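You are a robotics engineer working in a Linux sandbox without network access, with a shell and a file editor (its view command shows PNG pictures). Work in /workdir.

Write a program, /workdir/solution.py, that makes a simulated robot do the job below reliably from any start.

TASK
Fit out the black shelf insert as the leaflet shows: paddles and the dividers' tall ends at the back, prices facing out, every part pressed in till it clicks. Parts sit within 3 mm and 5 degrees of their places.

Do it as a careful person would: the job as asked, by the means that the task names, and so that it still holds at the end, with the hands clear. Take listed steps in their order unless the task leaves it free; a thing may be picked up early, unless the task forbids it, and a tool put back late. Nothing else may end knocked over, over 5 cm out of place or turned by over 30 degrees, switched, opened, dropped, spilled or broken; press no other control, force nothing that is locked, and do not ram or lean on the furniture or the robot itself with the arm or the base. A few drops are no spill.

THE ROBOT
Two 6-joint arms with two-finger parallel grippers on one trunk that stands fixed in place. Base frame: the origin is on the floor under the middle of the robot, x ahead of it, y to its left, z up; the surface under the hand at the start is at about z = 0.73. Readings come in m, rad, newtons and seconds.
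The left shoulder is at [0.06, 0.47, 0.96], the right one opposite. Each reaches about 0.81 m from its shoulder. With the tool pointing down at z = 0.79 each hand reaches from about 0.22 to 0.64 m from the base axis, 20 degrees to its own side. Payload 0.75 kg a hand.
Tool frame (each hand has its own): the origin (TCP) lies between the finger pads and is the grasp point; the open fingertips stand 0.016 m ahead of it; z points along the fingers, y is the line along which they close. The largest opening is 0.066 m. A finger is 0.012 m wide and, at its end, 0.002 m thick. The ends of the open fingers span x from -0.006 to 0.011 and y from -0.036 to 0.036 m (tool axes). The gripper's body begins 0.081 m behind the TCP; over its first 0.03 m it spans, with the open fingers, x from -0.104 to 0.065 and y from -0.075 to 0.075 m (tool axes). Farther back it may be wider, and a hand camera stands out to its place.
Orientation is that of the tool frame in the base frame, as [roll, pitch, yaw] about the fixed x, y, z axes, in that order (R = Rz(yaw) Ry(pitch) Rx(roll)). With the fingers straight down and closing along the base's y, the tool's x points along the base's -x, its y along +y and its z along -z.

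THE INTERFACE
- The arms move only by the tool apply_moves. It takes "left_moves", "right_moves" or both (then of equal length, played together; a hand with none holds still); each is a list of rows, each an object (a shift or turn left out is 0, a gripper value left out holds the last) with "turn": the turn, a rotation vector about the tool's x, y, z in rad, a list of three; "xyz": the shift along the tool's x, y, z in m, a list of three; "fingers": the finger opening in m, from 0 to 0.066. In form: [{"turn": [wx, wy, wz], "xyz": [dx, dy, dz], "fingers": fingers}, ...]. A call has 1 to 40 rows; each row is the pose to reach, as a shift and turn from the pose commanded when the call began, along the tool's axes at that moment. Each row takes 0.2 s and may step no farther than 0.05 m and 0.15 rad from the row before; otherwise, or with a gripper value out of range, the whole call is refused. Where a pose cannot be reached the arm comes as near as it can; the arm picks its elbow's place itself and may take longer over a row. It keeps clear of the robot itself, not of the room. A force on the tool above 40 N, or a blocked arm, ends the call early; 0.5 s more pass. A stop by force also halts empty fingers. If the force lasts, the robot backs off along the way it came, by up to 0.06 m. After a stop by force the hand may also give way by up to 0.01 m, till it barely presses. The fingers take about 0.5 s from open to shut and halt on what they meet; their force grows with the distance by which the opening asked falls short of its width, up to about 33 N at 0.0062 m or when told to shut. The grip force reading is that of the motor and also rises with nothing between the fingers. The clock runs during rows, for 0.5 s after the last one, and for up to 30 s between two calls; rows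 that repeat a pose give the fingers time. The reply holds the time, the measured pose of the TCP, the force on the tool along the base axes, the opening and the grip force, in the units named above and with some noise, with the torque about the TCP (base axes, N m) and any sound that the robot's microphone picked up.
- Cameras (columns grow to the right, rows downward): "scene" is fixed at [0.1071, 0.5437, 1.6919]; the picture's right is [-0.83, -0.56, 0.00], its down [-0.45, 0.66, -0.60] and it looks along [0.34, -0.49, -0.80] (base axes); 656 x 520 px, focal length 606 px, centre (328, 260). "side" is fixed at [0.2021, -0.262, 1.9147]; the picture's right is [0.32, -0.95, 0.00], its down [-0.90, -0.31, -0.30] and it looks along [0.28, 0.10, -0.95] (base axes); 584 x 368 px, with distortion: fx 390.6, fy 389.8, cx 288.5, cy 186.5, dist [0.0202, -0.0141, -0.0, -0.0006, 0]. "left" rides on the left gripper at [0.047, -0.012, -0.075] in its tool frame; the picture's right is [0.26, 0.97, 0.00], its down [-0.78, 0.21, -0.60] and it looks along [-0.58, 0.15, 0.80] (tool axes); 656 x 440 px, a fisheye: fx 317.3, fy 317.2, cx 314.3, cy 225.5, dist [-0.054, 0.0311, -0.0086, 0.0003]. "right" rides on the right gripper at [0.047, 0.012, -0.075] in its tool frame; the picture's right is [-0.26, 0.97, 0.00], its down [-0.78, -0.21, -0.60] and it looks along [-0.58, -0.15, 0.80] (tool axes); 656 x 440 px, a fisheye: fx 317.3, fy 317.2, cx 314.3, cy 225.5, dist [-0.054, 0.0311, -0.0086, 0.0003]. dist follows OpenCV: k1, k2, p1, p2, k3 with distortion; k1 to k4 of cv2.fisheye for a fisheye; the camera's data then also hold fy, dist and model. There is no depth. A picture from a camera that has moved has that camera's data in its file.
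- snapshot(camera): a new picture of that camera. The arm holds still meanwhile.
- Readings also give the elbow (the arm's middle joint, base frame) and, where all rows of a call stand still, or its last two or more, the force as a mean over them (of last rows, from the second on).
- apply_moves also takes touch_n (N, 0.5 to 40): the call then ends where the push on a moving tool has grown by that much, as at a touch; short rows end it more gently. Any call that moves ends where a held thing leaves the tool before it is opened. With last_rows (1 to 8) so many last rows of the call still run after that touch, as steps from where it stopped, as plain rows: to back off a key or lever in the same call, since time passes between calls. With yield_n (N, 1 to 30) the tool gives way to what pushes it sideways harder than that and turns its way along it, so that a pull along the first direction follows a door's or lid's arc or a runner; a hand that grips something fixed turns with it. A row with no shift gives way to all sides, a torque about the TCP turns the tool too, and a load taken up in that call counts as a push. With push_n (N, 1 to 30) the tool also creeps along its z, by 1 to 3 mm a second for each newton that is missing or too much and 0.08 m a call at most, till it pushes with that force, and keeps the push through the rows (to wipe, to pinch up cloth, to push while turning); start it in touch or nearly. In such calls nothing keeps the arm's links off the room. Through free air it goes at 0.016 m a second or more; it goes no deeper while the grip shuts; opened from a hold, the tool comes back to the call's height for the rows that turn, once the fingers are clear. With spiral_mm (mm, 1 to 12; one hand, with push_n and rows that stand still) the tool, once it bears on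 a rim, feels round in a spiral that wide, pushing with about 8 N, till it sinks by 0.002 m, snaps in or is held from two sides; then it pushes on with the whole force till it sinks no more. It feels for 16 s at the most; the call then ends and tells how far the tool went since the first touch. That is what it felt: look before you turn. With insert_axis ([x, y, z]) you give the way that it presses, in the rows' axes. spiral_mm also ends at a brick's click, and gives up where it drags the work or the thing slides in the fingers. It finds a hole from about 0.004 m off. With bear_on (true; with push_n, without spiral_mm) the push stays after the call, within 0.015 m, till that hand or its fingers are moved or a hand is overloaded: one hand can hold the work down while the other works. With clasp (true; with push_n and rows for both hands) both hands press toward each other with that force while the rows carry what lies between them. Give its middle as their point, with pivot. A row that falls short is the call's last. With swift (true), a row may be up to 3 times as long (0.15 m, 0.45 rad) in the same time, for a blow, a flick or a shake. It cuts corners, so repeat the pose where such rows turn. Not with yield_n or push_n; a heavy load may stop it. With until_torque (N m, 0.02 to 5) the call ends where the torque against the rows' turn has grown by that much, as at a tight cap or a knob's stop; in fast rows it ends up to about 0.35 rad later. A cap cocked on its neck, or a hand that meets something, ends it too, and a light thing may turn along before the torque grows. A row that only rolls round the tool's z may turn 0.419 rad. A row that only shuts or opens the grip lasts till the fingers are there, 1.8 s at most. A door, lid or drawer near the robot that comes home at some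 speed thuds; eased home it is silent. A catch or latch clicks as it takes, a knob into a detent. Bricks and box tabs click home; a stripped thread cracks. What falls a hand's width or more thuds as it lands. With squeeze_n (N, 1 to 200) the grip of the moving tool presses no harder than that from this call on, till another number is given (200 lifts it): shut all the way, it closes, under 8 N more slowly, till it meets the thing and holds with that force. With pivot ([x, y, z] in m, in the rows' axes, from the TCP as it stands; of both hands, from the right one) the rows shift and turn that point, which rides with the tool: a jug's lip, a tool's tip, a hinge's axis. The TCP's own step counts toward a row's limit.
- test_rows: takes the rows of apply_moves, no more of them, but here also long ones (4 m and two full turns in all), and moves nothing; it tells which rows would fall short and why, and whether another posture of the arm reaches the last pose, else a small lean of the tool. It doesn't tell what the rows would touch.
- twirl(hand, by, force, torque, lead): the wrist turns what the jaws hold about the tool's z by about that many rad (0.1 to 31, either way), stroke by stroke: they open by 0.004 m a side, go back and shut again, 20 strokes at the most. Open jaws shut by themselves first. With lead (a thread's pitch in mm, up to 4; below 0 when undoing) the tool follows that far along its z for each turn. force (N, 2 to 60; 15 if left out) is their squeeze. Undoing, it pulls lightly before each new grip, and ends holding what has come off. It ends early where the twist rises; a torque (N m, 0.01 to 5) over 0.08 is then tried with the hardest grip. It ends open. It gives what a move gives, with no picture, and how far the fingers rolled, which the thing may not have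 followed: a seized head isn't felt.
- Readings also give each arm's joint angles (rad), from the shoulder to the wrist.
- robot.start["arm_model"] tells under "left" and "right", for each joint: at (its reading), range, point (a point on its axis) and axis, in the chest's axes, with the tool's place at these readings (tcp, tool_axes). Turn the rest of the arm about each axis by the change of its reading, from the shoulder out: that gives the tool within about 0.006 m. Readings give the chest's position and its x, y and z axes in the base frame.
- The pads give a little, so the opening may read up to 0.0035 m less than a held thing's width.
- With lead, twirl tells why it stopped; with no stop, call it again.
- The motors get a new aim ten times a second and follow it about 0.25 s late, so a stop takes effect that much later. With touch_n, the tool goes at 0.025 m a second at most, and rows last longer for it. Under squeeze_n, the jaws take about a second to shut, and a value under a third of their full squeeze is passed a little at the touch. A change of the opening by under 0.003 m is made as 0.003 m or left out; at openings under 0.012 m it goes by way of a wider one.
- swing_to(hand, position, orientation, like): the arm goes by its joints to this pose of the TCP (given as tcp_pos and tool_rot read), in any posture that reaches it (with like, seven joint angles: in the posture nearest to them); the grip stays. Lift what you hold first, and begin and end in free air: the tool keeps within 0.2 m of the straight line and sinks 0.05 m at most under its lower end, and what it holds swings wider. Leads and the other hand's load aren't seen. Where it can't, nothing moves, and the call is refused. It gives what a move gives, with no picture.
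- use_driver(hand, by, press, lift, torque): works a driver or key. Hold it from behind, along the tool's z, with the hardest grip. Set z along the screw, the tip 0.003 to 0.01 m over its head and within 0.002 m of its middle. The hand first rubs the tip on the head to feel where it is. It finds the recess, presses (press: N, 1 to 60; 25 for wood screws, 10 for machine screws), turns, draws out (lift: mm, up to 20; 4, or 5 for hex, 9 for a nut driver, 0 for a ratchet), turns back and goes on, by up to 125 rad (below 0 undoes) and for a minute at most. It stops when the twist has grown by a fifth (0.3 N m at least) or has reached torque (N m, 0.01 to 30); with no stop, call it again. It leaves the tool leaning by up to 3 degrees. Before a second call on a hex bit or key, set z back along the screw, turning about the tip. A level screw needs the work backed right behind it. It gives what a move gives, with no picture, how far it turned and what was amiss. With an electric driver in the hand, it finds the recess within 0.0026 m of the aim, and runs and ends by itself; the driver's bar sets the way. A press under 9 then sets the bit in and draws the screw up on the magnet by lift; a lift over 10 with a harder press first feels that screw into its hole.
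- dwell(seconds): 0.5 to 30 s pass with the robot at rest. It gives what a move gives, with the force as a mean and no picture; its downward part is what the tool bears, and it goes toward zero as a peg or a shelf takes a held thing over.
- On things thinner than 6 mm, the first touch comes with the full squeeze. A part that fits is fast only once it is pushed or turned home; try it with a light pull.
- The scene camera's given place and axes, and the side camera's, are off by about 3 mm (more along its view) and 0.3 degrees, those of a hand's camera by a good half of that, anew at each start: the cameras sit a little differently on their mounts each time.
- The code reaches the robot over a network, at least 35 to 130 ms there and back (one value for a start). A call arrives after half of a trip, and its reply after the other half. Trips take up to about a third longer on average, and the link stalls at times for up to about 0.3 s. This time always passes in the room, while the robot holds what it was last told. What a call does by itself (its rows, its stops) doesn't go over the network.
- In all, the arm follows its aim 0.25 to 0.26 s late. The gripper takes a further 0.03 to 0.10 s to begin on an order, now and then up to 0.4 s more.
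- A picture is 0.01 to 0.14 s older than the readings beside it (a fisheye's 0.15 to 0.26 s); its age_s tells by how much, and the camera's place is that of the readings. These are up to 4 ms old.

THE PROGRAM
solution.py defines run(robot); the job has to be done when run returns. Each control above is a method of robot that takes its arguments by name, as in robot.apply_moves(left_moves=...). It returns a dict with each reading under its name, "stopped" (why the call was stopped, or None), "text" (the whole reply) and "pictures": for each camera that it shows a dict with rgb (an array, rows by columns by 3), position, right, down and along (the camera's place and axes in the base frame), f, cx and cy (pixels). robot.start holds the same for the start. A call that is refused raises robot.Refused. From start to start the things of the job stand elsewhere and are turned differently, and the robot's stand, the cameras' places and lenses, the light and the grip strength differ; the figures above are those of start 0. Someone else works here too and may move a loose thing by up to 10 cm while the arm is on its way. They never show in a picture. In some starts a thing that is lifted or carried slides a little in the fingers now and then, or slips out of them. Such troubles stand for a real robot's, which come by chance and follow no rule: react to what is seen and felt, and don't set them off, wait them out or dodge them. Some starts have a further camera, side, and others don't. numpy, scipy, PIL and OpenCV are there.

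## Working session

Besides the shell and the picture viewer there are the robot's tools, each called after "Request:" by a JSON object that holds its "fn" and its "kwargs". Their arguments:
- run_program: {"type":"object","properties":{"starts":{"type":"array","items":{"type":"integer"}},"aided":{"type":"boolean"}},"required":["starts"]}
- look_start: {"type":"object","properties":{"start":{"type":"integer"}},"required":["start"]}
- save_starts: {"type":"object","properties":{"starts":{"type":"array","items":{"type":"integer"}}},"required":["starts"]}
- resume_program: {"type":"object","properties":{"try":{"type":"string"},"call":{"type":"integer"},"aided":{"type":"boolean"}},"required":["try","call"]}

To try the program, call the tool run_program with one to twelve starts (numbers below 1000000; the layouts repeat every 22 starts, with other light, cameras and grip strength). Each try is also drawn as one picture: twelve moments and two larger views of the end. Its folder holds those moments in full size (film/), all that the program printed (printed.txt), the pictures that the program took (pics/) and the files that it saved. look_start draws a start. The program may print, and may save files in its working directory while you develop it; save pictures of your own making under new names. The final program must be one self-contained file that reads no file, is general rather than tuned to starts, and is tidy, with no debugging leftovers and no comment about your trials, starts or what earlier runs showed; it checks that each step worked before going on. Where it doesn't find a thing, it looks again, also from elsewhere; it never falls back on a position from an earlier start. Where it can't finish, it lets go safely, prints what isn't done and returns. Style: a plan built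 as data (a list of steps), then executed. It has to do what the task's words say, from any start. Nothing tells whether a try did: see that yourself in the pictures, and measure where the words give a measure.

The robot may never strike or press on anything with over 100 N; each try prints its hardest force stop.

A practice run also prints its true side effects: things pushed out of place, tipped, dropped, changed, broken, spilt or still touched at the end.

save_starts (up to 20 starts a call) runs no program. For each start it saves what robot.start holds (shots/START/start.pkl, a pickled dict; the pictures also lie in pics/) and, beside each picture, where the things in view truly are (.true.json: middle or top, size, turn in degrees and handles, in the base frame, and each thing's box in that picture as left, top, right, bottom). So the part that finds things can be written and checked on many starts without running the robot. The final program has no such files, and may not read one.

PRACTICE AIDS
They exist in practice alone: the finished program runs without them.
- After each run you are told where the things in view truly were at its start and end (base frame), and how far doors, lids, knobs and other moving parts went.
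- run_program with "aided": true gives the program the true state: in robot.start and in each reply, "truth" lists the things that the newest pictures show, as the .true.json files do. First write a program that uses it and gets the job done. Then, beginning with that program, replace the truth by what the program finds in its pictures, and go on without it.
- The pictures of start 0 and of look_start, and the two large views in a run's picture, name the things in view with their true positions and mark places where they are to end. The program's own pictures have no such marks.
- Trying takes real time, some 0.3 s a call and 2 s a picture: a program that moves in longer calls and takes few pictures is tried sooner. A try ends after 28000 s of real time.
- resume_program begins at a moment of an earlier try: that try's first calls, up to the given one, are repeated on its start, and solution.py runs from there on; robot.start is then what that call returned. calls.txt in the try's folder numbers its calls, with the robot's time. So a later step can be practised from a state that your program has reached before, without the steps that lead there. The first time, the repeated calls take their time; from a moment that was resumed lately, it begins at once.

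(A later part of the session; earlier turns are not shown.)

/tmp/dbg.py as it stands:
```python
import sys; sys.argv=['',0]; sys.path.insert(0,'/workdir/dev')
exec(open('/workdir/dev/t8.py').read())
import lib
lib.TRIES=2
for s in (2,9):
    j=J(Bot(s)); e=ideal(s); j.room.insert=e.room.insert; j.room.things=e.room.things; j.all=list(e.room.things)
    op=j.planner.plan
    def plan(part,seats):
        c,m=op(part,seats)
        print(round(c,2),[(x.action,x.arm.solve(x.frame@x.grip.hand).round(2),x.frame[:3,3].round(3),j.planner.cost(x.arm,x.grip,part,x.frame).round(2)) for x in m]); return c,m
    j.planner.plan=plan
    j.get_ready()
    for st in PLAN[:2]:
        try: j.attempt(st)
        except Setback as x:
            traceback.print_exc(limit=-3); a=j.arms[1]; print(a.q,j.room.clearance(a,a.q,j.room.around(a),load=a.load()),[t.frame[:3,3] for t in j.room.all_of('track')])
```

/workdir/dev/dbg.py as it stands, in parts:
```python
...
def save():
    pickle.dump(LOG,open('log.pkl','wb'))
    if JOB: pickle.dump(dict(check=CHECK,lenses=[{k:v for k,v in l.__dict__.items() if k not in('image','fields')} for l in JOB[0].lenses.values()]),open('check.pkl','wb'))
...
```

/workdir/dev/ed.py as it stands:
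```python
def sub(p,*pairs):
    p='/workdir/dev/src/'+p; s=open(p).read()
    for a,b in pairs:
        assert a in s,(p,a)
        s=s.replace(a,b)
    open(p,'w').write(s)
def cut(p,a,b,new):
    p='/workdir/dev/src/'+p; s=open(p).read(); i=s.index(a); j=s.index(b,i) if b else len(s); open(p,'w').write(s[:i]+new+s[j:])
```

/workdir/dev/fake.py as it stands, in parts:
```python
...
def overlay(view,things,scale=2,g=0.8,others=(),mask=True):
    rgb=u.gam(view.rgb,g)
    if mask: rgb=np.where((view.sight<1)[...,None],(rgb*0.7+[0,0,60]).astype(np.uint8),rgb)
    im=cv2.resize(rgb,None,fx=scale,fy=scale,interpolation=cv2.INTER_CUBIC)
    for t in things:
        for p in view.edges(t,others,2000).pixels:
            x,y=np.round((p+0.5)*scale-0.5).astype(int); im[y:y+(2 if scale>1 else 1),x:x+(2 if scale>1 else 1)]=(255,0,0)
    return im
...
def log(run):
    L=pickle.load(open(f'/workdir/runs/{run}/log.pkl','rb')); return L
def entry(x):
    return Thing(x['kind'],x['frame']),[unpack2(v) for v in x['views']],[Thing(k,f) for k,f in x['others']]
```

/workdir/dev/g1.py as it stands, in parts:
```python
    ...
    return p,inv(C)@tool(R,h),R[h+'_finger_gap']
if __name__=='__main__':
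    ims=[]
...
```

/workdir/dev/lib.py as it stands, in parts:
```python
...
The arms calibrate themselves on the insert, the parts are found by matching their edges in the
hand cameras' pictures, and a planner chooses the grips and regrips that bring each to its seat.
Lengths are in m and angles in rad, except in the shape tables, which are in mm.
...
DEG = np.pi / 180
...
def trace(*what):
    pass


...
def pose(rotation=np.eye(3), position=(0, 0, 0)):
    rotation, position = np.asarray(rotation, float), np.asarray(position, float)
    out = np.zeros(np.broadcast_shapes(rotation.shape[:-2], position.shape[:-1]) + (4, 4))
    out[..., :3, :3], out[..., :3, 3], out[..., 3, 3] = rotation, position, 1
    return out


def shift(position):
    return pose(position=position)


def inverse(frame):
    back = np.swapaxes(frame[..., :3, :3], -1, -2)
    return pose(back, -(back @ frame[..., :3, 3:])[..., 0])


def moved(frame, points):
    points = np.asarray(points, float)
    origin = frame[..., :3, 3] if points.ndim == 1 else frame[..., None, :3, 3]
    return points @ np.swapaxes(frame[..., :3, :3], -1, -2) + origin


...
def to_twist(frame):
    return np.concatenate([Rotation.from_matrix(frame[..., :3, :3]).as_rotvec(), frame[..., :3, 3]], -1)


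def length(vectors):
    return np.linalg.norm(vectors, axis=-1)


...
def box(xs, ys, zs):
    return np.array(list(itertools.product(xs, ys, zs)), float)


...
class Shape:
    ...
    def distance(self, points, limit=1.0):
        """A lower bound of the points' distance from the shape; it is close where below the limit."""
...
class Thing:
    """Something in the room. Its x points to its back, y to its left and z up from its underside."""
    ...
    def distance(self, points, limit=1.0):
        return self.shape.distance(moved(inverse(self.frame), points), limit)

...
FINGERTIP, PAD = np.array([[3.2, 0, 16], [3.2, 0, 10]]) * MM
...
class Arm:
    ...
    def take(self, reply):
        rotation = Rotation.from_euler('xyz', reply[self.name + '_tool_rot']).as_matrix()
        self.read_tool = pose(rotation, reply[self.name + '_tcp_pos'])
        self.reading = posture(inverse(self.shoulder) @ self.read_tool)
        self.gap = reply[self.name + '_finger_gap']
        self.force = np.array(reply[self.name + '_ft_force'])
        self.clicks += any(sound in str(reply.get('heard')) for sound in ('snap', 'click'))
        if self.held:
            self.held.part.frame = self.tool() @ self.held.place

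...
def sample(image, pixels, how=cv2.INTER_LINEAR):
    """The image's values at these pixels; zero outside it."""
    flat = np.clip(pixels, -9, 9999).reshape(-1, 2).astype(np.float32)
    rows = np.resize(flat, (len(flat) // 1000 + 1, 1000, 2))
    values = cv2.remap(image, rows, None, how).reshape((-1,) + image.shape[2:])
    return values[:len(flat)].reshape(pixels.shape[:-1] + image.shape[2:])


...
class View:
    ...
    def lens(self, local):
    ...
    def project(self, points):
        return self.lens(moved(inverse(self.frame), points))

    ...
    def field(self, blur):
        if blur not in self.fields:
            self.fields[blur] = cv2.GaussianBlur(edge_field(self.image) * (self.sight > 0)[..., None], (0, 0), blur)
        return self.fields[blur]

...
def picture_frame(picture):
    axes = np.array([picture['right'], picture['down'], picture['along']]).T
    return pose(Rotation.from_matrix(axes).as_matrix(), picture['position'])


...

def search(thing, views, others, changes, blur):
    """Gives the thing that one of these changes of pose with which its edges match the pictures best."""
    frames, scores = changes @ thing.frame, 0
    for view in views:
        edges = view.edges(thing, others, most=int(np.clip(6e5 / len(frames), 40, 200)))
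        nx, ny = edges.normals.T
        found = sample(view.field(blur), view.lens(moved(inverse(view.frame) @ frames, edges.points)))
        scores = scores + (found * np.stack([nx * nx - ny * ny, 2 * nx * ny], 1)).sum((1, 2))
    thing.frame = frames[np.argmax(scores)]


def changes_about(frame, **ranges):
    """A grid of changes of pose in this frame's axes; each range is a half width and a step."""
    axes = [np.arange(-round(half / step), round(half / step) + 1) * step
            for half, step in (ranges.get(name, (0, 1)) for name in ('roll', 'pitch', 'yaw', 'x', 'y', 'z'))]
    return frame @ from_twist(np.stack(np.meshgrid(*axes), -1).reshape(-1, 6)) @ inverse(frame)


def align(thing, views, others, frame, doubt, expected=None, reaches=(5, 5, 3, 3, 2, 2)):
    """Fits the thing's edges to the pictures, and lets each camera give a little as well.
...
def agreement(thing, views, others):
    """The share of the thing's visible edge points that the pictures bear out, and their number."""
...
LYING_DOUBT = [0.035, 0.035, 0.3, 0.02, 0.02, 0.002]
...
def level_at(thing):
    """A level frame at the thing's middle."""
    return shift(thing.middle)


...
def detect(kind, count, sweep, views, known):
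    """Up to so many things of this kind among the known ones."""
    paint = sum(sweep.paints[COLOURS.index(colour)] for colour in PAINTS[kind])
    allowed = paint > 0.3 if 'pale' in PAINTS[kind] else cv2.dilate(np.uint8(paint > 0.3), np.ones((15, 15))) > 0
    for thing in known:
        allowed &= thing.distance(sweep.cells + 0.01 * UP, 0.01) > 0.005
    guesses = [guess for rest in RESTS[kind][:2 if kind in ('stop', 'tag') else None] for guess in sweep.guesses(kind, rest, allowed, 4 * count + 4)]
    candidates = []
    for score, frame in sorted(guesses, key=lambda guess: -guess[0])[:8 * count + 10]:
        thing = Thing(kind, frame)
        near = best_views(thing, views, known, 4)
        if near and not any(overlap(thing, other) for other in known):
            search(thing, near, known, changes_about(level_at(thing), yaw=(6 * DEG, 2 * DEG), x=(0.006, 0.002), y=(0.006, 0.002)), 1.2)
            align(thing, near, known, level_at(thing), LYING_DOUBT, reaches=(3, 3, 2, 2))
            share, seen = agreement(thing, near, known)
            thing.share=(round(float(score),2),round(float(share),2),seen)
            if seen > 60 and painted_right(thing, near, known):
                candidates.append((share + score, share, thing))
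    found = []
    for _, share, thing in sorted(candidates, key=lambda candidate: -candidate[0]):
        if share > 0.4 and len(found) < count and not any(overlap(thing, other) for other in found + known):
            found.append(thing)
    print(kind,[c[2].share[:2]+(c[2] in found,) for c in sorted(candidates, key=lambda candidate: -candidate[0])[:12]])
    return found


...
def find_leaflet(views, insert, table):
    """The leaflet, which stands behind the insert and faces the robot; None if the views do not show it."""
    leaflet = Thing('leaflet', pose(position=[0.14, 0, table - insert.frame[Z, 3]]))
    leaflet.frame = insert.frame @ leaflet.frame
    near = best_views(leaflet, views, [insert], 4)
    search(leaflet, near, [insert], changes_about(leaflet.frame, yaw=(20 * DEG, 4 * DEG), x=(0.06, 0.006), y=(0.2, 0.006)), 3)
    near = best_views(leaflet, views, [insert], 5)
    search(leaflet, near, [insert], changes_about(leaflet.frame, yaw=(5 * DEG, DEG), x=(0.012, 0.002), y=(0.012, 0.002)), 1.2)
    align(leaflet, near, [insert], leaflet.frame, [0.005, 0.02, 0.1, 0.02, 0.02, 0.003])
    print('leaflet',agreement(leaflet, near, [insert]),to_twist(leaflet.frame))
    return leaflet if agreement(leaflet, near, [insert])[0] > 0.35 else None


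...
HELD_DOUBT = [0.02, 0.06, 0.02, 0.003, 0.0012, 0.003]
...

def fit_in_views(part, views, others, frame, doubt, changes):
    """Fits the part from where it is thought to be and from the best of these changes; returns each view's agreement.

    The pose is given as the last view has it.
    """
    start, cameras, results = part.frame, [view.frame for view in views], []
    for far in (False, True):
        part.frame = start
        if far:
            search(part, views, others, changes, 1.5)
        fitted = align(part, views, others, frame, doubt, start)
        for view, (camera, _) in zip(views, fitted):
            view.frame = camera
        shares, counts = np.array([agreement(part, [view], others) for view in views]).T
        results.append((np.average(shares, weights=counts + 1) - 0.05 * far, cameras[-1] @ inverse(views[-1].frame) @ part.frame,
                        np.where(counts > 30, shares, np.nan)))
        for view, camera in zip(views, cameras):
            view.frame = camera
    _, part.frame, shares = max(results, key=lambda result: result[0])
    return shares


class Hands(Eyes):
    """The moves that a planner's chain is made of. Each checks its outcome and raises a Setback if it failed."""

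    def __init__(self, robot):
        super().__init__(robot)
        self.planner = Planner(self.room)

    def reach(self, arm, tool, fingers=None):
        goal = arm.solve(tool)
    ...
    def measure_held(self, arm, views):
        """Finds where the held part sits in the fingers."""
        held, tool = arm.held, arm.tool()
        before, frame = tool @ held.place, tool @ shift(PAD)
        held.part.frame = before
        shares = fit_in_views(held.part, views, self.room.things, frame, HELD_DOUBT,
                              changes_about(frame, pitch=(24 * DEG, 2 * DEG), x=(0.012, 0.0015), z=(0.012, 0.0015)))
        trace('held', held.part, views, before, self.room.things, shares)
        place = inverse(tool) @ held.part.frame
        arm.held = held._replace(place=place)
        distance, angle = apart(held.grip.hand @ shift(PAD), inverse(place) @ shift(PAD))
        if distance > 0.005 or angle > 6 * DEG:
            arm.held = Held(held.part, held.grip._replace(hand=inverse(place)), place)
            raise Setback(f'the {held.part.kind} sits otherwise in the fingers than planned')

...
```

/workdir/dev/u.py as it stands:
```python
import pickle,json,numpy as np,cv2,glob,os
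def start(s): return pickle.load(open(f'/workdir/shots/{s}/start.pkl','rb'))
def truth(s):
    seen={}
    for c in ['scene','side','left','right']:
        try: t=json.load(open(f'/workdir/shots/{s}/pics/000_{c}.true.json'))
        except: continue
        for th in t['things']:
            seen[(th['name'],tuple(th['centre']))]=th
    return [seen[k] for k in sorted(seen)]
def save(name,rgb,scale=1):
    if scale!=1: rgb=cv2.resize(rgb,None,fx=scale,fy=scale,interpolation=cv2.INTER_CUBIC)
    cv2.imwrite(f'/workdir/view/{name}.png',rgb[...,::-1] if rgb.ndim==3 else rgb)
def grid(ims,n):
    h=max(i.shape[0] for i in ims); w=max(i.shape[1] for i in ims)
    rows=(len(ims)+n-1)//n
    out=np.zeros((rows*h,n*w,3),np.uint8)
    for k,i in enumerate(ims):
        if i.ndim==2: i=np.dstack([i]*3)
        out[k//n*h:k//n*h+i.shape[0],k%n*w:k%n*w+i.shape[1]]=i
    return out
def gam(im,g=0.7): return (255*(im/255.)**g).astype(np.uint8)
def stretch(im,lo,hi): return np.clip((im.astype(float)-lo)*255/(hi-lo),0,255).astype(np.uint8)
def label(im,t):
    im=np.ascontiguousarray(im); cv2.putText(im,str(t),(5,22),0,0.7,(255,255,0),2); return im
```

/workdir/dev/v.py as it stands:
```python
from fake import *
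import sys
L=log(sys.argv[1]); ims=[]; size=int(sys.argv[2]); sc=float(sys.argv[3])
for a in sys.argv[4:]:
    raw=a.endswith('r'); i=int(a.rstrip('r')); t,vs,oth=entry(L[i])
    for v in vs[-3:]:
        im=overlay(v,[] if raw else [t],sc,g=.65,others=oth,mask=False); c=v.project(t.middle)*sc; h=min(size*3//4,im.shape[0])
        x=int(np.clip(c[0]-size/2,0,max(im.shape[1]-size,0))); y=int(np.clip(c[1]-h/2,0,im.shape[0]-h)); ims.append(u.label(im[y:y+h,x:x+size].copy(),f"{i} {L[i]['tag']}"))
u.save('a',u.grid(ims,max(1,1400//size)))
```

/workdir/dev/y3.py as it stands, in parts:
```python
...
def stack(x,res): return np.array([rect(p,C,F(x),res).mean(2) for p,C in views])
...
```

View /workdir/view/a.png

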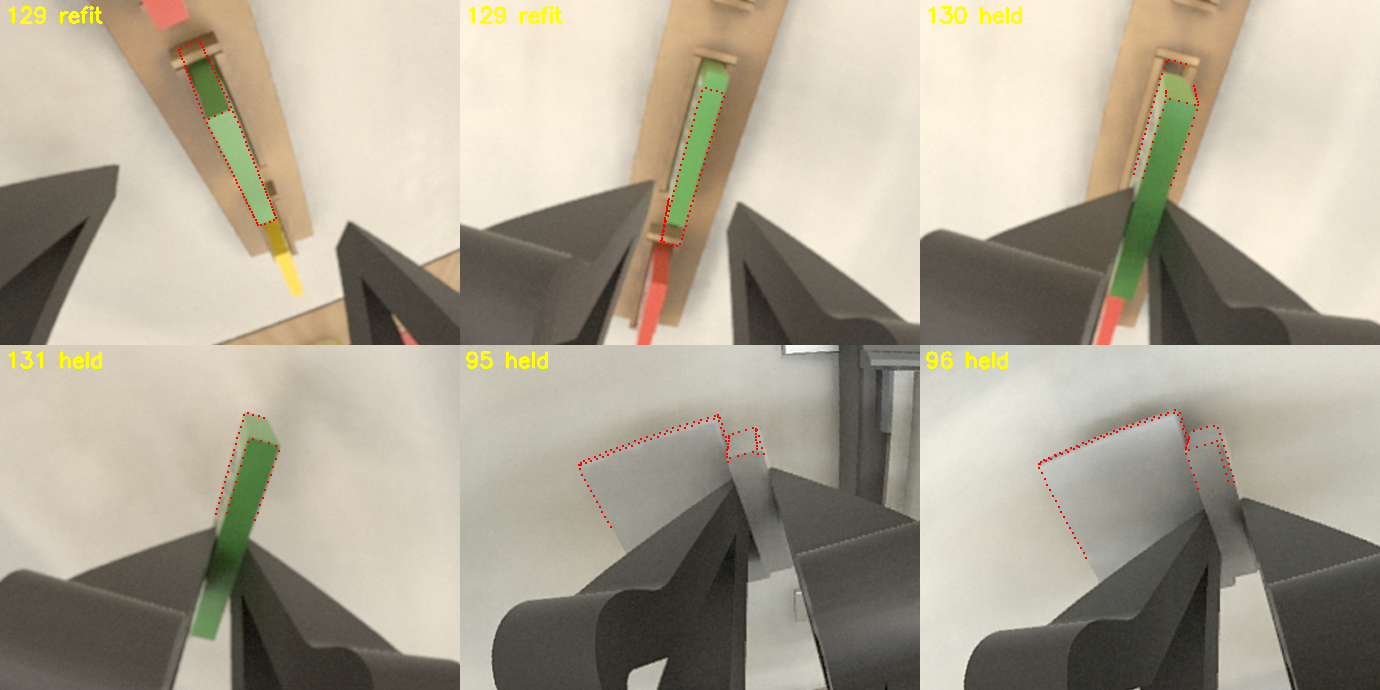

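```bash
cd /workdir/dev; cat > st.py <<'E'
import sys,re,glob,numpy as np,collections
np.set_printoptions(precision=1,suppress=True,linewidth=200)
def nums(s): return np.array([float(x) for x in re.findall(r'-?\d+\.?\d*',s)])
E=collections.defaultdict(list)
for d in sorted(glob.glob('/workdir/runs/%s_*'%sys.argv[1])):
    f=d+'/trace.txt'
    import os
    if not os.path.exists(f): f=d+'/printed.txt'
    out=[];cur=''
    for l in open(f):
        m=re.match(r"== Step\(kind='(\w+)'",l)
        if m: out.append(' '+m[1][:2]+':')
        m=re.match(r" (close|shut|put|poke|drag) \w gap.*err \[(.*?)\]",l)
        if m: E[m[1]].append(nums(m[2]))
        if m and m[1]=='poke': out.append('p')
        m=re.match(r" press (\d+)",l)
        if m: out.append(m[1]+',')
        if l.startswith('Setback'): out.append('!')
    print(d[-8:],''.join(out))
for k,v in E.items():
    v=np.array(v); print(k,len(v),'mean',v.mean(0),'sd',v.std(0),'z pct',np.percentile(v[:,2],[1,10,50,90,99]),'xy',np.percentile(np.hypot(v[:,0],v[:,1]),[50,90,99]))
E
python3 st.py 015
```

```text
5_start1  tr:p14, tr:14,22,30,p14,22, tr:p14,22, di:14,22, di:14,22,30,p14,22, di:14,22,30,p14,22, di:p14,22, st:! st:p14,22, st:14,22, st:! st:14,22, ta: ta:14, ta:14,
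_start11  tr:p14,22, tr:14,22,30,p14,22, tr:! tr:p14,22, di:14,22,30,p14,22, di:14,22,30, di:14,22,30,p14, di:14, st:p14,22, st:! st:p14, st:p14,22, ta:14, ta:14, ta:14,
_start16  tr:! tr:! tr:p14,22, tr:14,22,30,p14,22, tr:! tr:p14,22, di:14,22,30,p14, di:14,22,! di:14,22,30, di:14,22,30,p14, di:14, st:! st:p14, st:p14, st:14, ta:! ta:! ta: ta:14, ta:14,
5_start5  tr:p14,22, tr:! tr:14,22,30,! tr:! tr:14,22,30,! tr:14,22,30,14,22,30,! tr:14,22,30,p14,22, tr:p14,22,30, di:! di:! di:14,22,30,p14,22, di:14,22,30, di:14,22,30, di:14,22,30, st:p14, st:! st:p14,22, st:p14,22, ta:14, ta:14, ta:14,
close 96 mean [ 0.  -0.1  0.8] sd [0.9 0.7 1.5] z pct [-1.6 -0.8  0.6  2.8  4.4] xy [0.9 1.7 2.7]
shut 93 mean [ 0.1 -0.1  0.9] sd [0.8 0.5 1.4] z pct [-1.6 -0.7  0.6  2.6  4.1] xy [0.8 1.5 2.3]
poke 29 mean [0.7 0.4 2.1] sd [0.6 1.5 0.8] z pct [1.3 1.6 2.  2.8 4.8] xy [1.3 2.2 4.7]
put 26 mean [0.7 0.1 0.2] sd [1.1 1.  1.3] z pct [-2.5 -2.2  0.3  1.8  2.2] xy [1.3 2.8 3.4]
```

```bash
cd /workdir/dev; export OMP_NUM_THREADS=1; cat > t9.py <<'E'
from fake import *
L=log('015_start16'); L5=log('015_start5'); ims=[]
for x in (L[131],L[96],L5[79],L5[34],L5[70],L[129]):
    t,vs,oth=entry(x); ims.append(overlay(vs[-1],[t],1,g=.6,others=oth)[60:,80:550])
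u.save('a',u.grid(ims,3))
E
python3 t9.py
```

```text
(no output)
```

View /workdir/view/a.png

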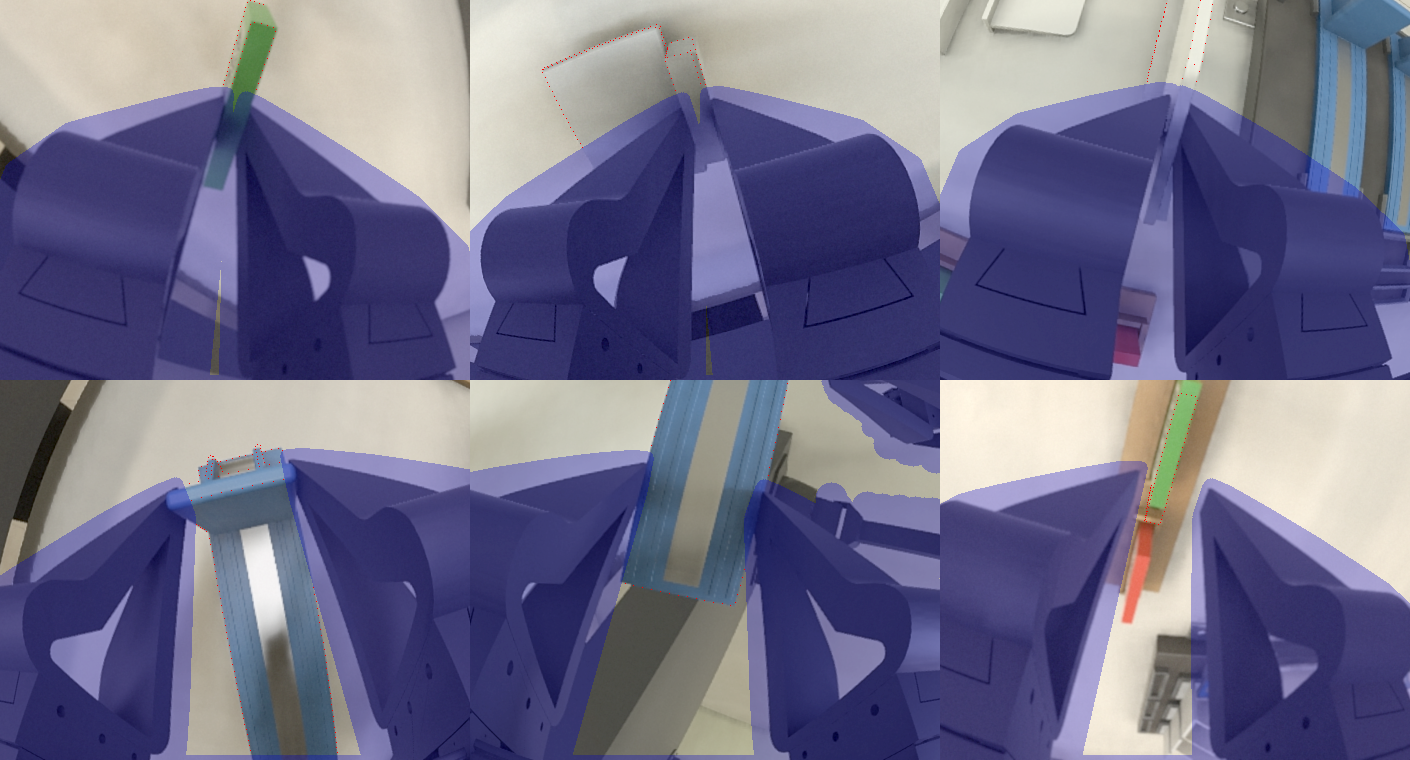

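```bash
cd /workdir/dev; export OMP_NUM_THREADS=1; python3 v.py 015_start5 460 1.2 79 80 82 136 137 ; python3 - <<'E'
from fake import *
L=log('015_start5')
for i in (79,80,81,82): 
    t,vs,oth=entry(L[i]); print(i,[agreement(t,[v],oth) for v in vs],[np.sqrt(np.diag(np.linalg.inv(v.certainty)))*1e3 for v in vs])
E
```

```text
79 [(np.float64(0.7501037468749815), 89)] [array([3. , 3. , 3. , 0.6, 0.6, 0.6])]
80 [(np.float64(0.4484308372304069), 173), (np.float64(0.8203665454078604), 98)] [array([1.968, 2.764, 1.692, 0.535, 0.403, 0.239]), array([2.679, 2.263, 2.052, 0.607, 0.579, 0.323])]
81 [(np.float64(0.3528431675093194), 194), (np.float64(0.8233444707415928), 97)] [array([2.909, 2.474, 1.862, 0.513, 0.55 , 0.292]), array([2.638, 2.263, 1.96 , 0.605, 0.574, 0.314])]
82 [(np.float64(0.8243165092619106), 168), (np.float64(0.8407705496800574), 66)] [array([3.066, 2.457, 1.729, 0.5  , 0.546, 0.266]), array([2.653, 2.13 , 2.036, 0.541, 0.507, 0.292])]
```

View /workdir/view/a.png

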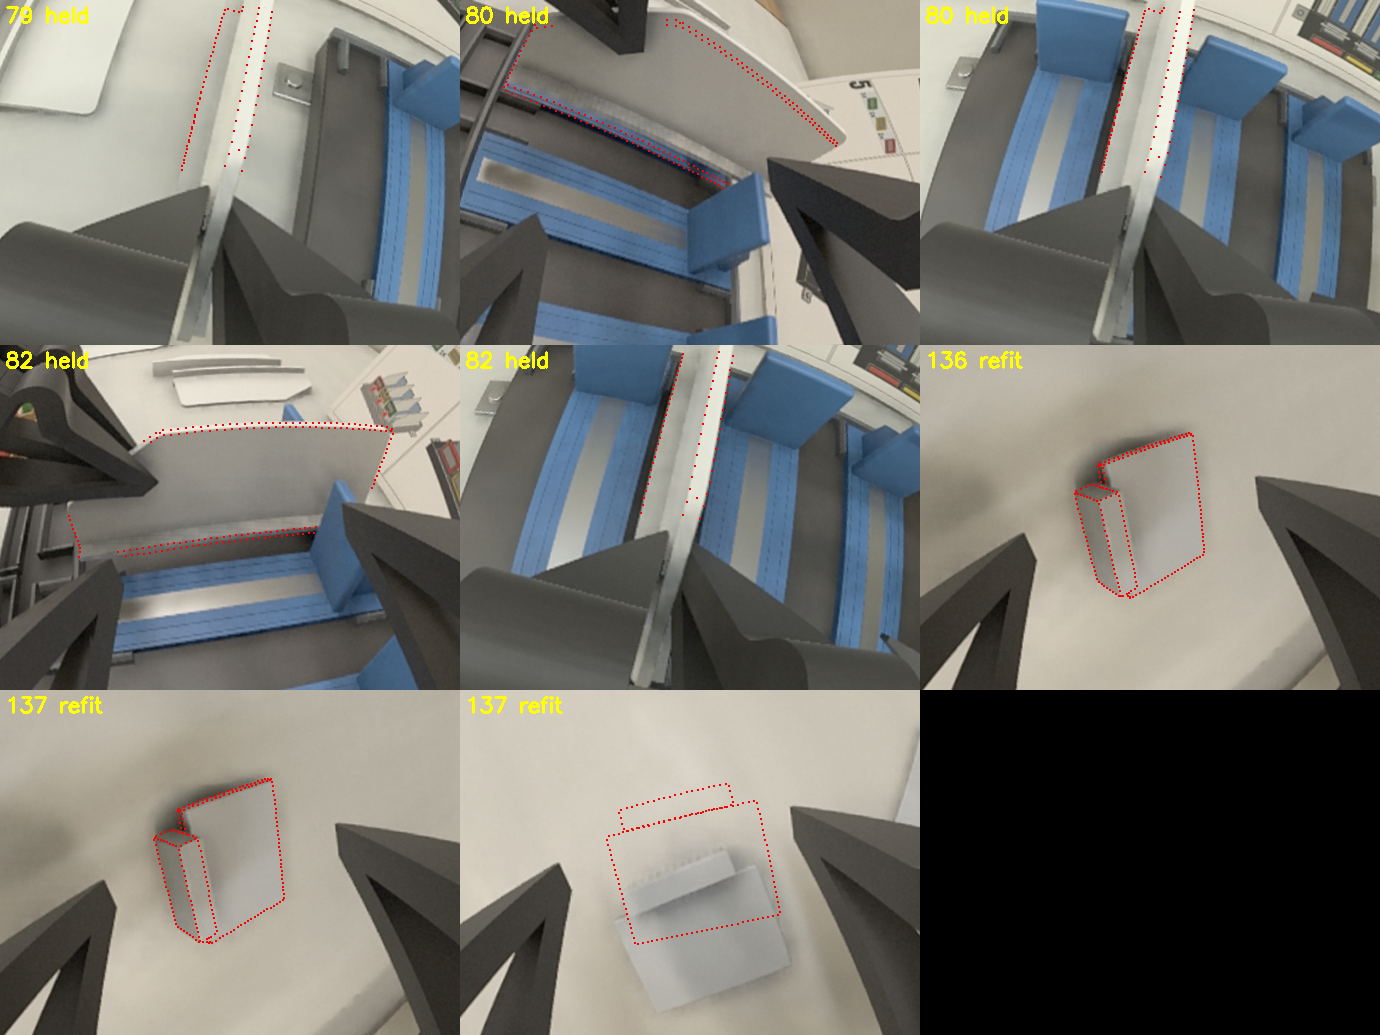

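```bash
cd /workdir/dev; export OMP_NUM_THREADS=1; cat > e5.py <<'E'
from ed import *
cut('d_vision.py','def search(','def changes_about','''def search(thing, views, others, changes, blur, count=1):
    """The best of these changes of the thing's pose, as poses that are not alike; edges may be off by the blur."""
    frames, scores = changes @ thing.frame, np.zeros(len(changes))
    for view in views:
        edges = view.edges(thing, others, most=int(np.clip(9e5 / len(frames), 60, 200)))
        nx, ny = edges.normals.T
        pixels = np.clip(round(2 * blur * view.focal[0] / length(thing.middle - view.frame[:3, 3])) / 2, 1, 4)
        found = sample(view.field(pixels), view.lens(moved(inverse(view.frame) @ frames, edges.points)))
        scores += pixels * (found * np.stack([nx * nx - ny * ny, 2 * nx * ny], 1)).sum((1, 2))
    corners, best = moved(frames, box(*zip(thing.shape.low, thing.shape.high))), []
    for _ in range(count):
        best.append(scores.argmax())
        scores[length(corners - corners[best[-1]]).max(1) < 0.005] = -np.inf
    return list(frames[best])


''')
sub('e_find.py',("            search(thing, near, known, changes_about(level_at(thing), yaw=(6 * DEG, 2 * DEG), x=(0.006, 0.002), y=(0.006, 0.002)), 1.2)",
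"            changes = changes_about(level_at(thing), yaw=(6 * DEG, 2 * DEG), x=(0.006, 0.002), y=(0.006, 0.002))\n            thing.frame, = search(thing, near, known, changes, 0.001)"),
("    search(leaflet, near, [insert], changes_about(leaflet.frame, yaw=(20 * DEG, 4 * DEG), x=(0.06, 0.006), y=(0.2, 0.006)), 3)",
"    changes = changes_about(leaflet.frame, yaw=(20 * DEG, 4 * DEG), x=(0.06, 0.006), y=(0.2, 0.006))\n    leaflet.frame, = search(leaflet, near, [insert], changes, 0.003)"),
("    search(leaflet, near, [insert], changes_about(leaflet.frame, yaw=(5 * DEG, DEG), x=(0.012, 0.002), y=(0.012, 0.002)), 1.2)",
"    changes = changes_about(leaflet.frame, yaw=(5 * DEG, DEG), x=(0.012, 0.002), y=(0.012, 0.002))\n    leaflet.frame, = search(leaflet, near, [insert], changes, 0.0012)"))
cut('i_hands.py','def fit_in_views','class Hands','''def fit_in_views(part, views, others, frame, doubt, changes):
    """Fits the part from where it is thought to be and from the best of these changes; returns each view's agreement.

    The pose is given as the last view has it.
    """
    start, cameras, results = part.frame, [view.frame for view in views], []
    for guess in [start] + search(part, views, others, changes, 0.001, 3):
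        part.frame = guess
        fitted = align(part, views, others, frame, doubt, start)
        for view, (camera, _) in zip(views, fitted):
            view.frame = camera
        shares, counts = np.array([agreement(part, [view], others) for view in views]).T
        surprise = length(to_twist(inverse(frame) @ part.frame @ inverse(start) @ frame) / doubt)
        merit = np.average(shares, weights=counts + 1) - min(surprise, 3) * 3 / (counts.sum() + 30)
        results.append((merit, cameras[-1] @ inverse(views[-1].frame) @ part.frame, np.where(counts > 30, shares, np.nan)))
        for view, camera in zip(views, cameras):
            view.frame = camera
    trace('guesses', start, results)
    _, part.frame, shares = max(results, key=lambda result: result[0])
    return shares


''')
sub('i_hands.py',("pitch=(24 * DEG, 2 * DEG), x=(0.012, 0.0015), z=(0.012, 0.0015)","pitch=(24 * DEG, 1.5 * DEG), x=(0.015, 0.0015), z=(0.015, 0.0015)"))
E
python3 e5.py; python3 mk.py dbg.py x5.py
cat > t10.py <<'E'
from fake import *
import lib,sys
st=u.start(0); CAM={}
for h in('left','right'): CAM[h]=inverse(pose(Rotation.from_euler('xyz',st[h+'_tool_rot']).as_matrix(),st[h+'_tcp_pos']))@picture_frame(st['pictures'][h])
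R=[]
lib.trace=lambda tag,*a: R.append(a)
def size(a,b,t): return length(moved(a,t.shape.corners)-moved(b,t.shape.corners)).max()*1e3
def replay(x):
    t,vs,oth=entry(x); t.frame=x['before']
    if x['tag']=='held':
        tools=[v.frame@inverse(c) for v in vs for c in CAM.values()]
        tool=min(tools,key=lambda T:t.distance(moved(T,PAD[None]))[0]*10+1-np.abs(T[:3,1]@t.frame[:3,:3]).max()); f=x.get('pad',tool@shift(PAD))
        sh=fit_in_views(t,vs,oth,f,HELD_DOUBT,changes_about(f,pitch=(24*DEG,1.5*DEG),x=(0.015,0.0015),z=(0.015,0.0015)))
    elif x['tag']=='refit':
        f=level_at(t); sh=fit_in_views(t,vs,oth,f,LYING_DOUBT,changes_about(f,yaw=(6*DEG,DEG),x=(0.008,0.001),y=(0.008,0.001)))
    else: return None
    return t,vs,oth,sh
if __name__=='__main__':
  for run in sys.argv[1:]:
    t0=time.time()
    for i,x in enumerate(log(run)):
        if x['tag'] not in('held','refit'): continue
        t,vs,oth,sh=replay(x); d=size(t.frame,x['frame'],t); j=size(t.frame,x['before'],t)
        if d>2.5 or j>6: print(run[-3:],i,x['tag'],t.kind,len(vs),'new-old %.1f new-before %.1f old-before %.1f'%(d,j,size(x['frame'],x['before'],t)),sh.round(2),' '.join('%.2f@%.0f'%(m,size(f,x['before'],t)) for m,f,_ in R[-1][1]))
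    print(time.time()-t0)
E
(python3 t10.py 015_start1 015_start5 > o1.txt &  python3 t10.py 015_start11 015_start16 > o2.txt; wait); cat o1.txt o2.txt
```

```text
2042 lines
rt1 27 held track 2 new-old 0.3 new-before 6.5 old-before 6.4 [0.85 0.76] 0.76@6 0.76@6 0.76@6 0.76@6
rt1 86 held stop 2 new-old 4.3 new-before 4.4 old-before 1.9 [0.7  0.56] 0.58@2 0.63@4 0.59@2 0.55@9
rt1 96 refit stop 1 new-old 6.3 new-before 5.2 old-before 3.6 [0.58] 0.50@4 0.50@4 0.38@5 0.54@5
rt1 98 refit stop 2 new-old 6.3 new-before 6.4 old-before 1.0 [0.66 0.69] 0.58@1 0.55@3 0.65@6 0.64@6
rt1 110 held stop 1 new-old 0.0 new-before 6.0 old-before 6.1 [0.66] 0.62@6 0.15@8 0.15@10 0.36@11
35.68144202232361
rt5 1 refit track 1 new-old 2.6 new-before 1.6 old-before 2.0 [0.84] 0.83@2 0.84@2 0.74@6 0.49@7
rt5 3 held track 1 new-old 5.7 new-before 3.7 old-before 3.8 [0.77] 0.68@4 0.68@4 0.74@4 0.68@4
rt5 5 refit track 1 new-old 0.4 new-before 8.1 old-before 8.5 [0.87] 0.81@8 0.82@8 0.78@12 0.76@10
rt5 6 refit track 1 new-old 5.6 new-before 12.0 old-before 7.8 [0.89] 0.48@3 0.86@12 0.86@12 0.80@8
rt5 8 held track 1 new-old 8.5 new-before 6.9 old-before 2.9 [0.78] 0.68@3 0.68@3 0.72@7 0.69@3
rt5 9 held track 1 new-old 7.9 new-before 8.4 old-before 1.2 [0.84] 0.75@1 0.74@4 0.73@1 0.77@8
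rt5 25 refit track 1 new-old 14.6 new-before 10.9 old-before 5.0 [0.11] 0.08@5 0.11@11 0.09@18 0.08@12
rt5 42 held track 1 new-old 3.1 new-before 2.8 old-before 5.5 [0.83] 0.75@5 0.80@3 0.81@3 0.80@3
rt5 43 held track 2 new-old 2.9 new-before 2.8 old-before 0.6 [ nan 0.83] 0.75@1 0.80@3 0.80@3 0.60@19
rt5 44 held track 2 new-old 3.4 new-before 2.8 old-before 1.2 [nan 0.8] 0.73@1 0.75@1 0.74@1 0.77@3
rt5 45 held track 2 new-old 0.1 new-before 7.4 old-before 7.3 [ nan 0.76] 0.69@7 0.69@7 0.71@7 0.69@8
rt5 56 held track 2 new-old 0.0 new-before 7.1 old-before 7.1 [ nan 0.79] 0.74@7 0.66@10 0.66@10 0.66@10
rt5 57 held track 2 new-old 4.6 new-before 3.8 old-before 0.9 [ nan 0.79] 0.71@1 0.74@4 0.74@4 0.74@4
rt5 79 held divider 1 new-old 1.7 new-before 7.0 old-before 7.7 [0.75] 0.70@8 0.69@7 0.71@7 0.70@8
rt5 80 held divider 2 new-old 10.1 new-before 11.2 old-before 1.6 [0.71 0.79] 0.57@2 0.57@6 0.71@11 0.58@5
rt5 81 held divider 2 new-old 7.5 new-before 7.8 old-before 1.5 [0.77 0.79] 0.50@1 0.76@8 0.44@14 0.44@13
rt5 82 held divider 2 new-old 0.0 new-before 6.5 old-before 6.5 [0.83 0.84] 0.60@5 0.81@6 0.81@6 0.81@6
rt5 97 refit divider 1 new-old 3.2 new-before 7.2 old-before 6.6 [0.76] 0.73@7 0.73@7 0.73@7 0.73@7
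rt5 99 refit divider 2 new-old 12.8 new-before 11.1 old-before 4.6 [0.42 0.79] 0.53@5 0.55@7 0.56@11 0.53@6
rt5 100 held divider 1 new-old 0.0 new-before 7.3 old-before 7.3 [0.67] 0.63@7 0.63@7 0.63@7 0.63@7
rt5 110 held divider 2 new-old 3.2 new-before 2.7 old-before 0.8 [0.8  0.83] 0.80@1 0.81@3 0.80@1 0.70@7
rt5 122 refit stop 1 new-old 2.7 new-before 3.1 old-before 3.2 [0.56] 0.50@3 0.54@3 0.38@7 0.55@3
rt5 132 held stop 2 new-old 3.5 new-before 3.6 old-before 0.7 [0.61 0.76] 0.64@1 0.65@4 0.54@13 0.54@8
rt5 136 refit stop 1 new-old 3.3 new-before 1.9 old-before 2.6 [0.51] 0.47@3 0.49@2 0.47@3 0.39@6
rt5 137 refit stop 2 new-old 3.2 new-before 3.5 old-before 0.8 [0.48 0.02] 0.29@1 0.29@1 0.25@4 0.30@3
rt5 150 held stop 1 new-old 6.2 new-before 2.7 old-before 7.2 [0.56] 0.54@3 0.53@5 0.54@6 0.43@10
40.51624011993408
t11 22 held track 1 new-old 2.6 new-before 3.8 old-before 6.2 [0.76] 0.69@6 0.74@4 0.73@4 0.73@4
t11 29 refit track 1 new-old 7.4 new-before 8.1 old-before 5.4 [0.04] 0.01@5 0.02@25 0.04@8 0.03@6
t11 47 refit divider 1 new-old 3.5 new-before 8.0 old-before 5.1 [0.77] 0.73@5 0.73@5 0.71@7 0.73@8
t11 59 held divider 1 new-old 4.3 new-before 1.2 old-before 3.8 [0.77] 0.72@4 0.70@4 0.70@4 0.75@1
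t11 100 held stop 2 new-old 2.7 new-before 3.2 old-before 1.3 [0.71 0.68] 0.60@1 0.68@3 0.62@2 0.53@7
t11 101 held stop 2 new-old 5.1 new-before 4.9 old-before 2.5 [0.61 0.65] 0.58@2 0.56@3 0.60@5 0.48@6
t11 108 held stop 1 new-old 6.4 new-before 4.4 old-before 7.4 [0.63] 0.31@4 0.57@4 0.57@7 0.59@4
35.033387184143066
t16 14 held track 1 new-old 3.1 new-before 4.0 old-before 2.6 [0.87] 0.83@3 0.83@3 0.83@3 0.84@4
t16 23 held track 1 new-old 2.8 new-before 2.1 old-before 3.3 [0.84] 0.80@3 0.82@2 0.66@11 0.73@4
t16 25 refit track 1 new-old 10.2 new-before 4.6 old-before 10.3 [0.72] 0.64@10 0.62@16 0.61@16 0.70@5
t16 26 refit track 1 new-old 0.0 new-before 7.6 old-before 7.6 [0.83] 0.57@6 0.82@8 0.73@5 0.82@8
t16 45 refit track 1 new-old 2.3 new-before 9.3 old-before 7.1 [0.69] 0.62@7 0.67@9 0.59@4 0.65@9
t16 58 held divider 2 new-old 3.8 new-before 5.5 old-before 3.3 [0.81 0.81] 0.73@3 0.63@6 0.69@8 0.79@6
t16 66 held divider 1 new-old 5.1 new-before 9.4 old-before 4.4 [0.73] 0.69@5 0.70@9 0.69@4 0.69@4
t16 84 refit divider 1 new-old 0.0 new-before 6.4 old-before 6.4 [0.82] 0.79@6 0.77@7 0.47@7 0.45@5
t16 91 held divider 2 new-old 2.8 new-before 2.3 old-before 0.5 [0.7  0.89] 0.74@1 0.74@1 0.76@2 0.74@1
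t16 93 refit stop 1 new-old 6.5 new-before 4.2 old-before 3.3 [0.62] 0.55@3 0.60@4 0.57@5 0.56@4
t16 96 held stop 1 new-old 0.1 new-before 10.4 old-before 10.4 [0.65] 0.25@2 0.58@10 0.57@10 0.59@10
t16 121 refit stop 1 new-old 0.0 new-before 6.2 old-before 6.2 [0.8] 0.74@6 0.73@6 0.55@7 0.73@6
t16 125 held stop 2 new-old 3.7 new-before 2.9 old-before 1.6 [0.78 0.64] 0.65@2 0.71@3 0.53@8 0.61@3
t16 126 held stop 2 new-old 4.4 new-before 0.9 old-before 4.2 [0.45 0.78] 0.58@1 0.54@10 0.58@1 0.52@7
t16 128 refit tag 1 new-old 0.0 new-before 7.9 old-before 7.9 [0.73] 0.67@8 0.67@8 0.66@9 0.64@10
t16 129 refit tag 2 new-old 5.6 new-before 4.8 old-before 1.8 [0.72 0.69] 0.67@2 0.69@10 0.69@5 0.66@2
t16 130 held tag 1 new-old 7.0 new-before 9.5 old-before 16.5 [0.82] 0.58@6 0.69@17 0.72@10 0.72@10
t16 131 held tag 1 new-old 0.0 new-before 6.4 old-before 6.4 [0.82] 0.74@6 0.74@6 0.71@4 0.74@6
32.36362934112549
```

```bash
cd /workdir/dev; export OMP_NUM_THREADS=1; cat > v2.py <<'E'
from t10 import *
size_=int(sys.argv[1]); sc=float(sys.argv[2]); ims=[]; LL={}
for a in sys.argv[3:]:
    if '_' in a: L=LL.setdefault(a,log(a)); continue
    x=L[int(a)]; t,vs,oth,sh=replay(x); old=Thing(t.kind,x['frame'])
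    for v in vs[-2:]:
        im=overlay(v,[t],sc,g=.65,others=oth,mask=False)
        for p in v.edges(old,oth,2000).pixels:
            X_,Y_=np.round((p+0.5)*sc-0.5).astype(int); im[Y_:Y_+2,X_:X_+2]=(0,200,0)
        c=v.project(t.middle)*sc; h=min(size_*3//4,im.shape[0])
        x0=int(np.clip(c[0]-size_/2,0,max(im.shape[1]-size_,0))); y=int(np.clip(c[1]-h/2,0,im.shape[0]-h)); ims.append(u.label(im[y:y+h,x0:x0+size_].copy(),f"{a} {x['tag']}"))
u.save('a',u.grid(ims,max(1,1400//size_)))
E
python3 v2.py 460 1.4 015_start5 5 6 8 9 99 100 015_start16 25 45 015_start1 96 98; grep -A22 "track', x=0, y=0)" /workdir/runs/015_start5/printed.txt | cut -c1-120
```

```text
== Step(kind='track', x=0, y=0) 7.0945234654719584 [('take', 'right', 6), ('put', 'right', 6), ('take', 'left', 5), ('pu
- take call 122 t 367.8 cpu 63
  #1 refit track [  3.7  -0.9 -15.1   0.4  -0.7   0.2] [0.84]
  #2 refit track [-12.6   0.1  -0.    0.4   0.2   0.3] [0.83 0.82]
 close r gap 22.2 F [-2.3 -1.1 -0.8] err [ 0.7 -0.2  2.1] [ 3.3 -0.6  0.4]
 shut r gap 5.0 F [-2.5  0.3 -0.1] err [ 0.8 -0.1  2.3] [ 3.2 -0.6  0.4]
  #3 held track [ 9.6 -4.2 -7.1 -0.3 -2.7  0.7] [0.72]
- put call 131 t 419.3 cpu 64
  #4 held track [-4.9  2.4 -0.8 -0.  -0.3 -0.1] [0.79]
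 put r gap 5.0 F [ 2.5  4.7 -1.7] err [1.7 2.3 1.9] [-11.6  -9.7   3.9]
  #5 refit track [-32.8  10.1  65.5   0.   -3.3   0.3] [0.86]
- take call 139 t 435.4 cpu 64
  #6 refit track [  6.6  10.3 -42.3   1.5   4.1   0.4] [0.81]
  #7 refit track [ 16.2 -19.5 -24.6  -1.1   0.7  -1.6] [0.88 0.65]
 close l gap 21.2 F [ 2.3 -2.9 -3.1] err [ 0.2 -0.5 -0.2] [-0.3  3.4 -0.8]
 shut l gap 5.0 F [ 2.  -1.8 -0.2] err [ 0.3 -0.6  0. ] [-1.5  1.3 -0.7]
  #8 held track [-53.5   2.5  -0.7   0.6  -1.3  -1. ] [0.7]
- put call 149 t 460.5 cpu 65
  #9 held track [13.4 -1.8  0.3  0.5  0.2 -0.6] [0.76]
 put l gap 5.0 F [-2.8  2.5 -1.5] err [ 1.7 -1.4  0.3] [5.7 2.2 0.2]
  #10 refit track [-16.9   3.   -6.8   0.1  -0.8  -1.3] [0.8]
- take call 157 t 479.3 cpu 66
  #11 refit track [16.6 13.2 -1.8  0.2  0.1  0.2] [0.92]
```

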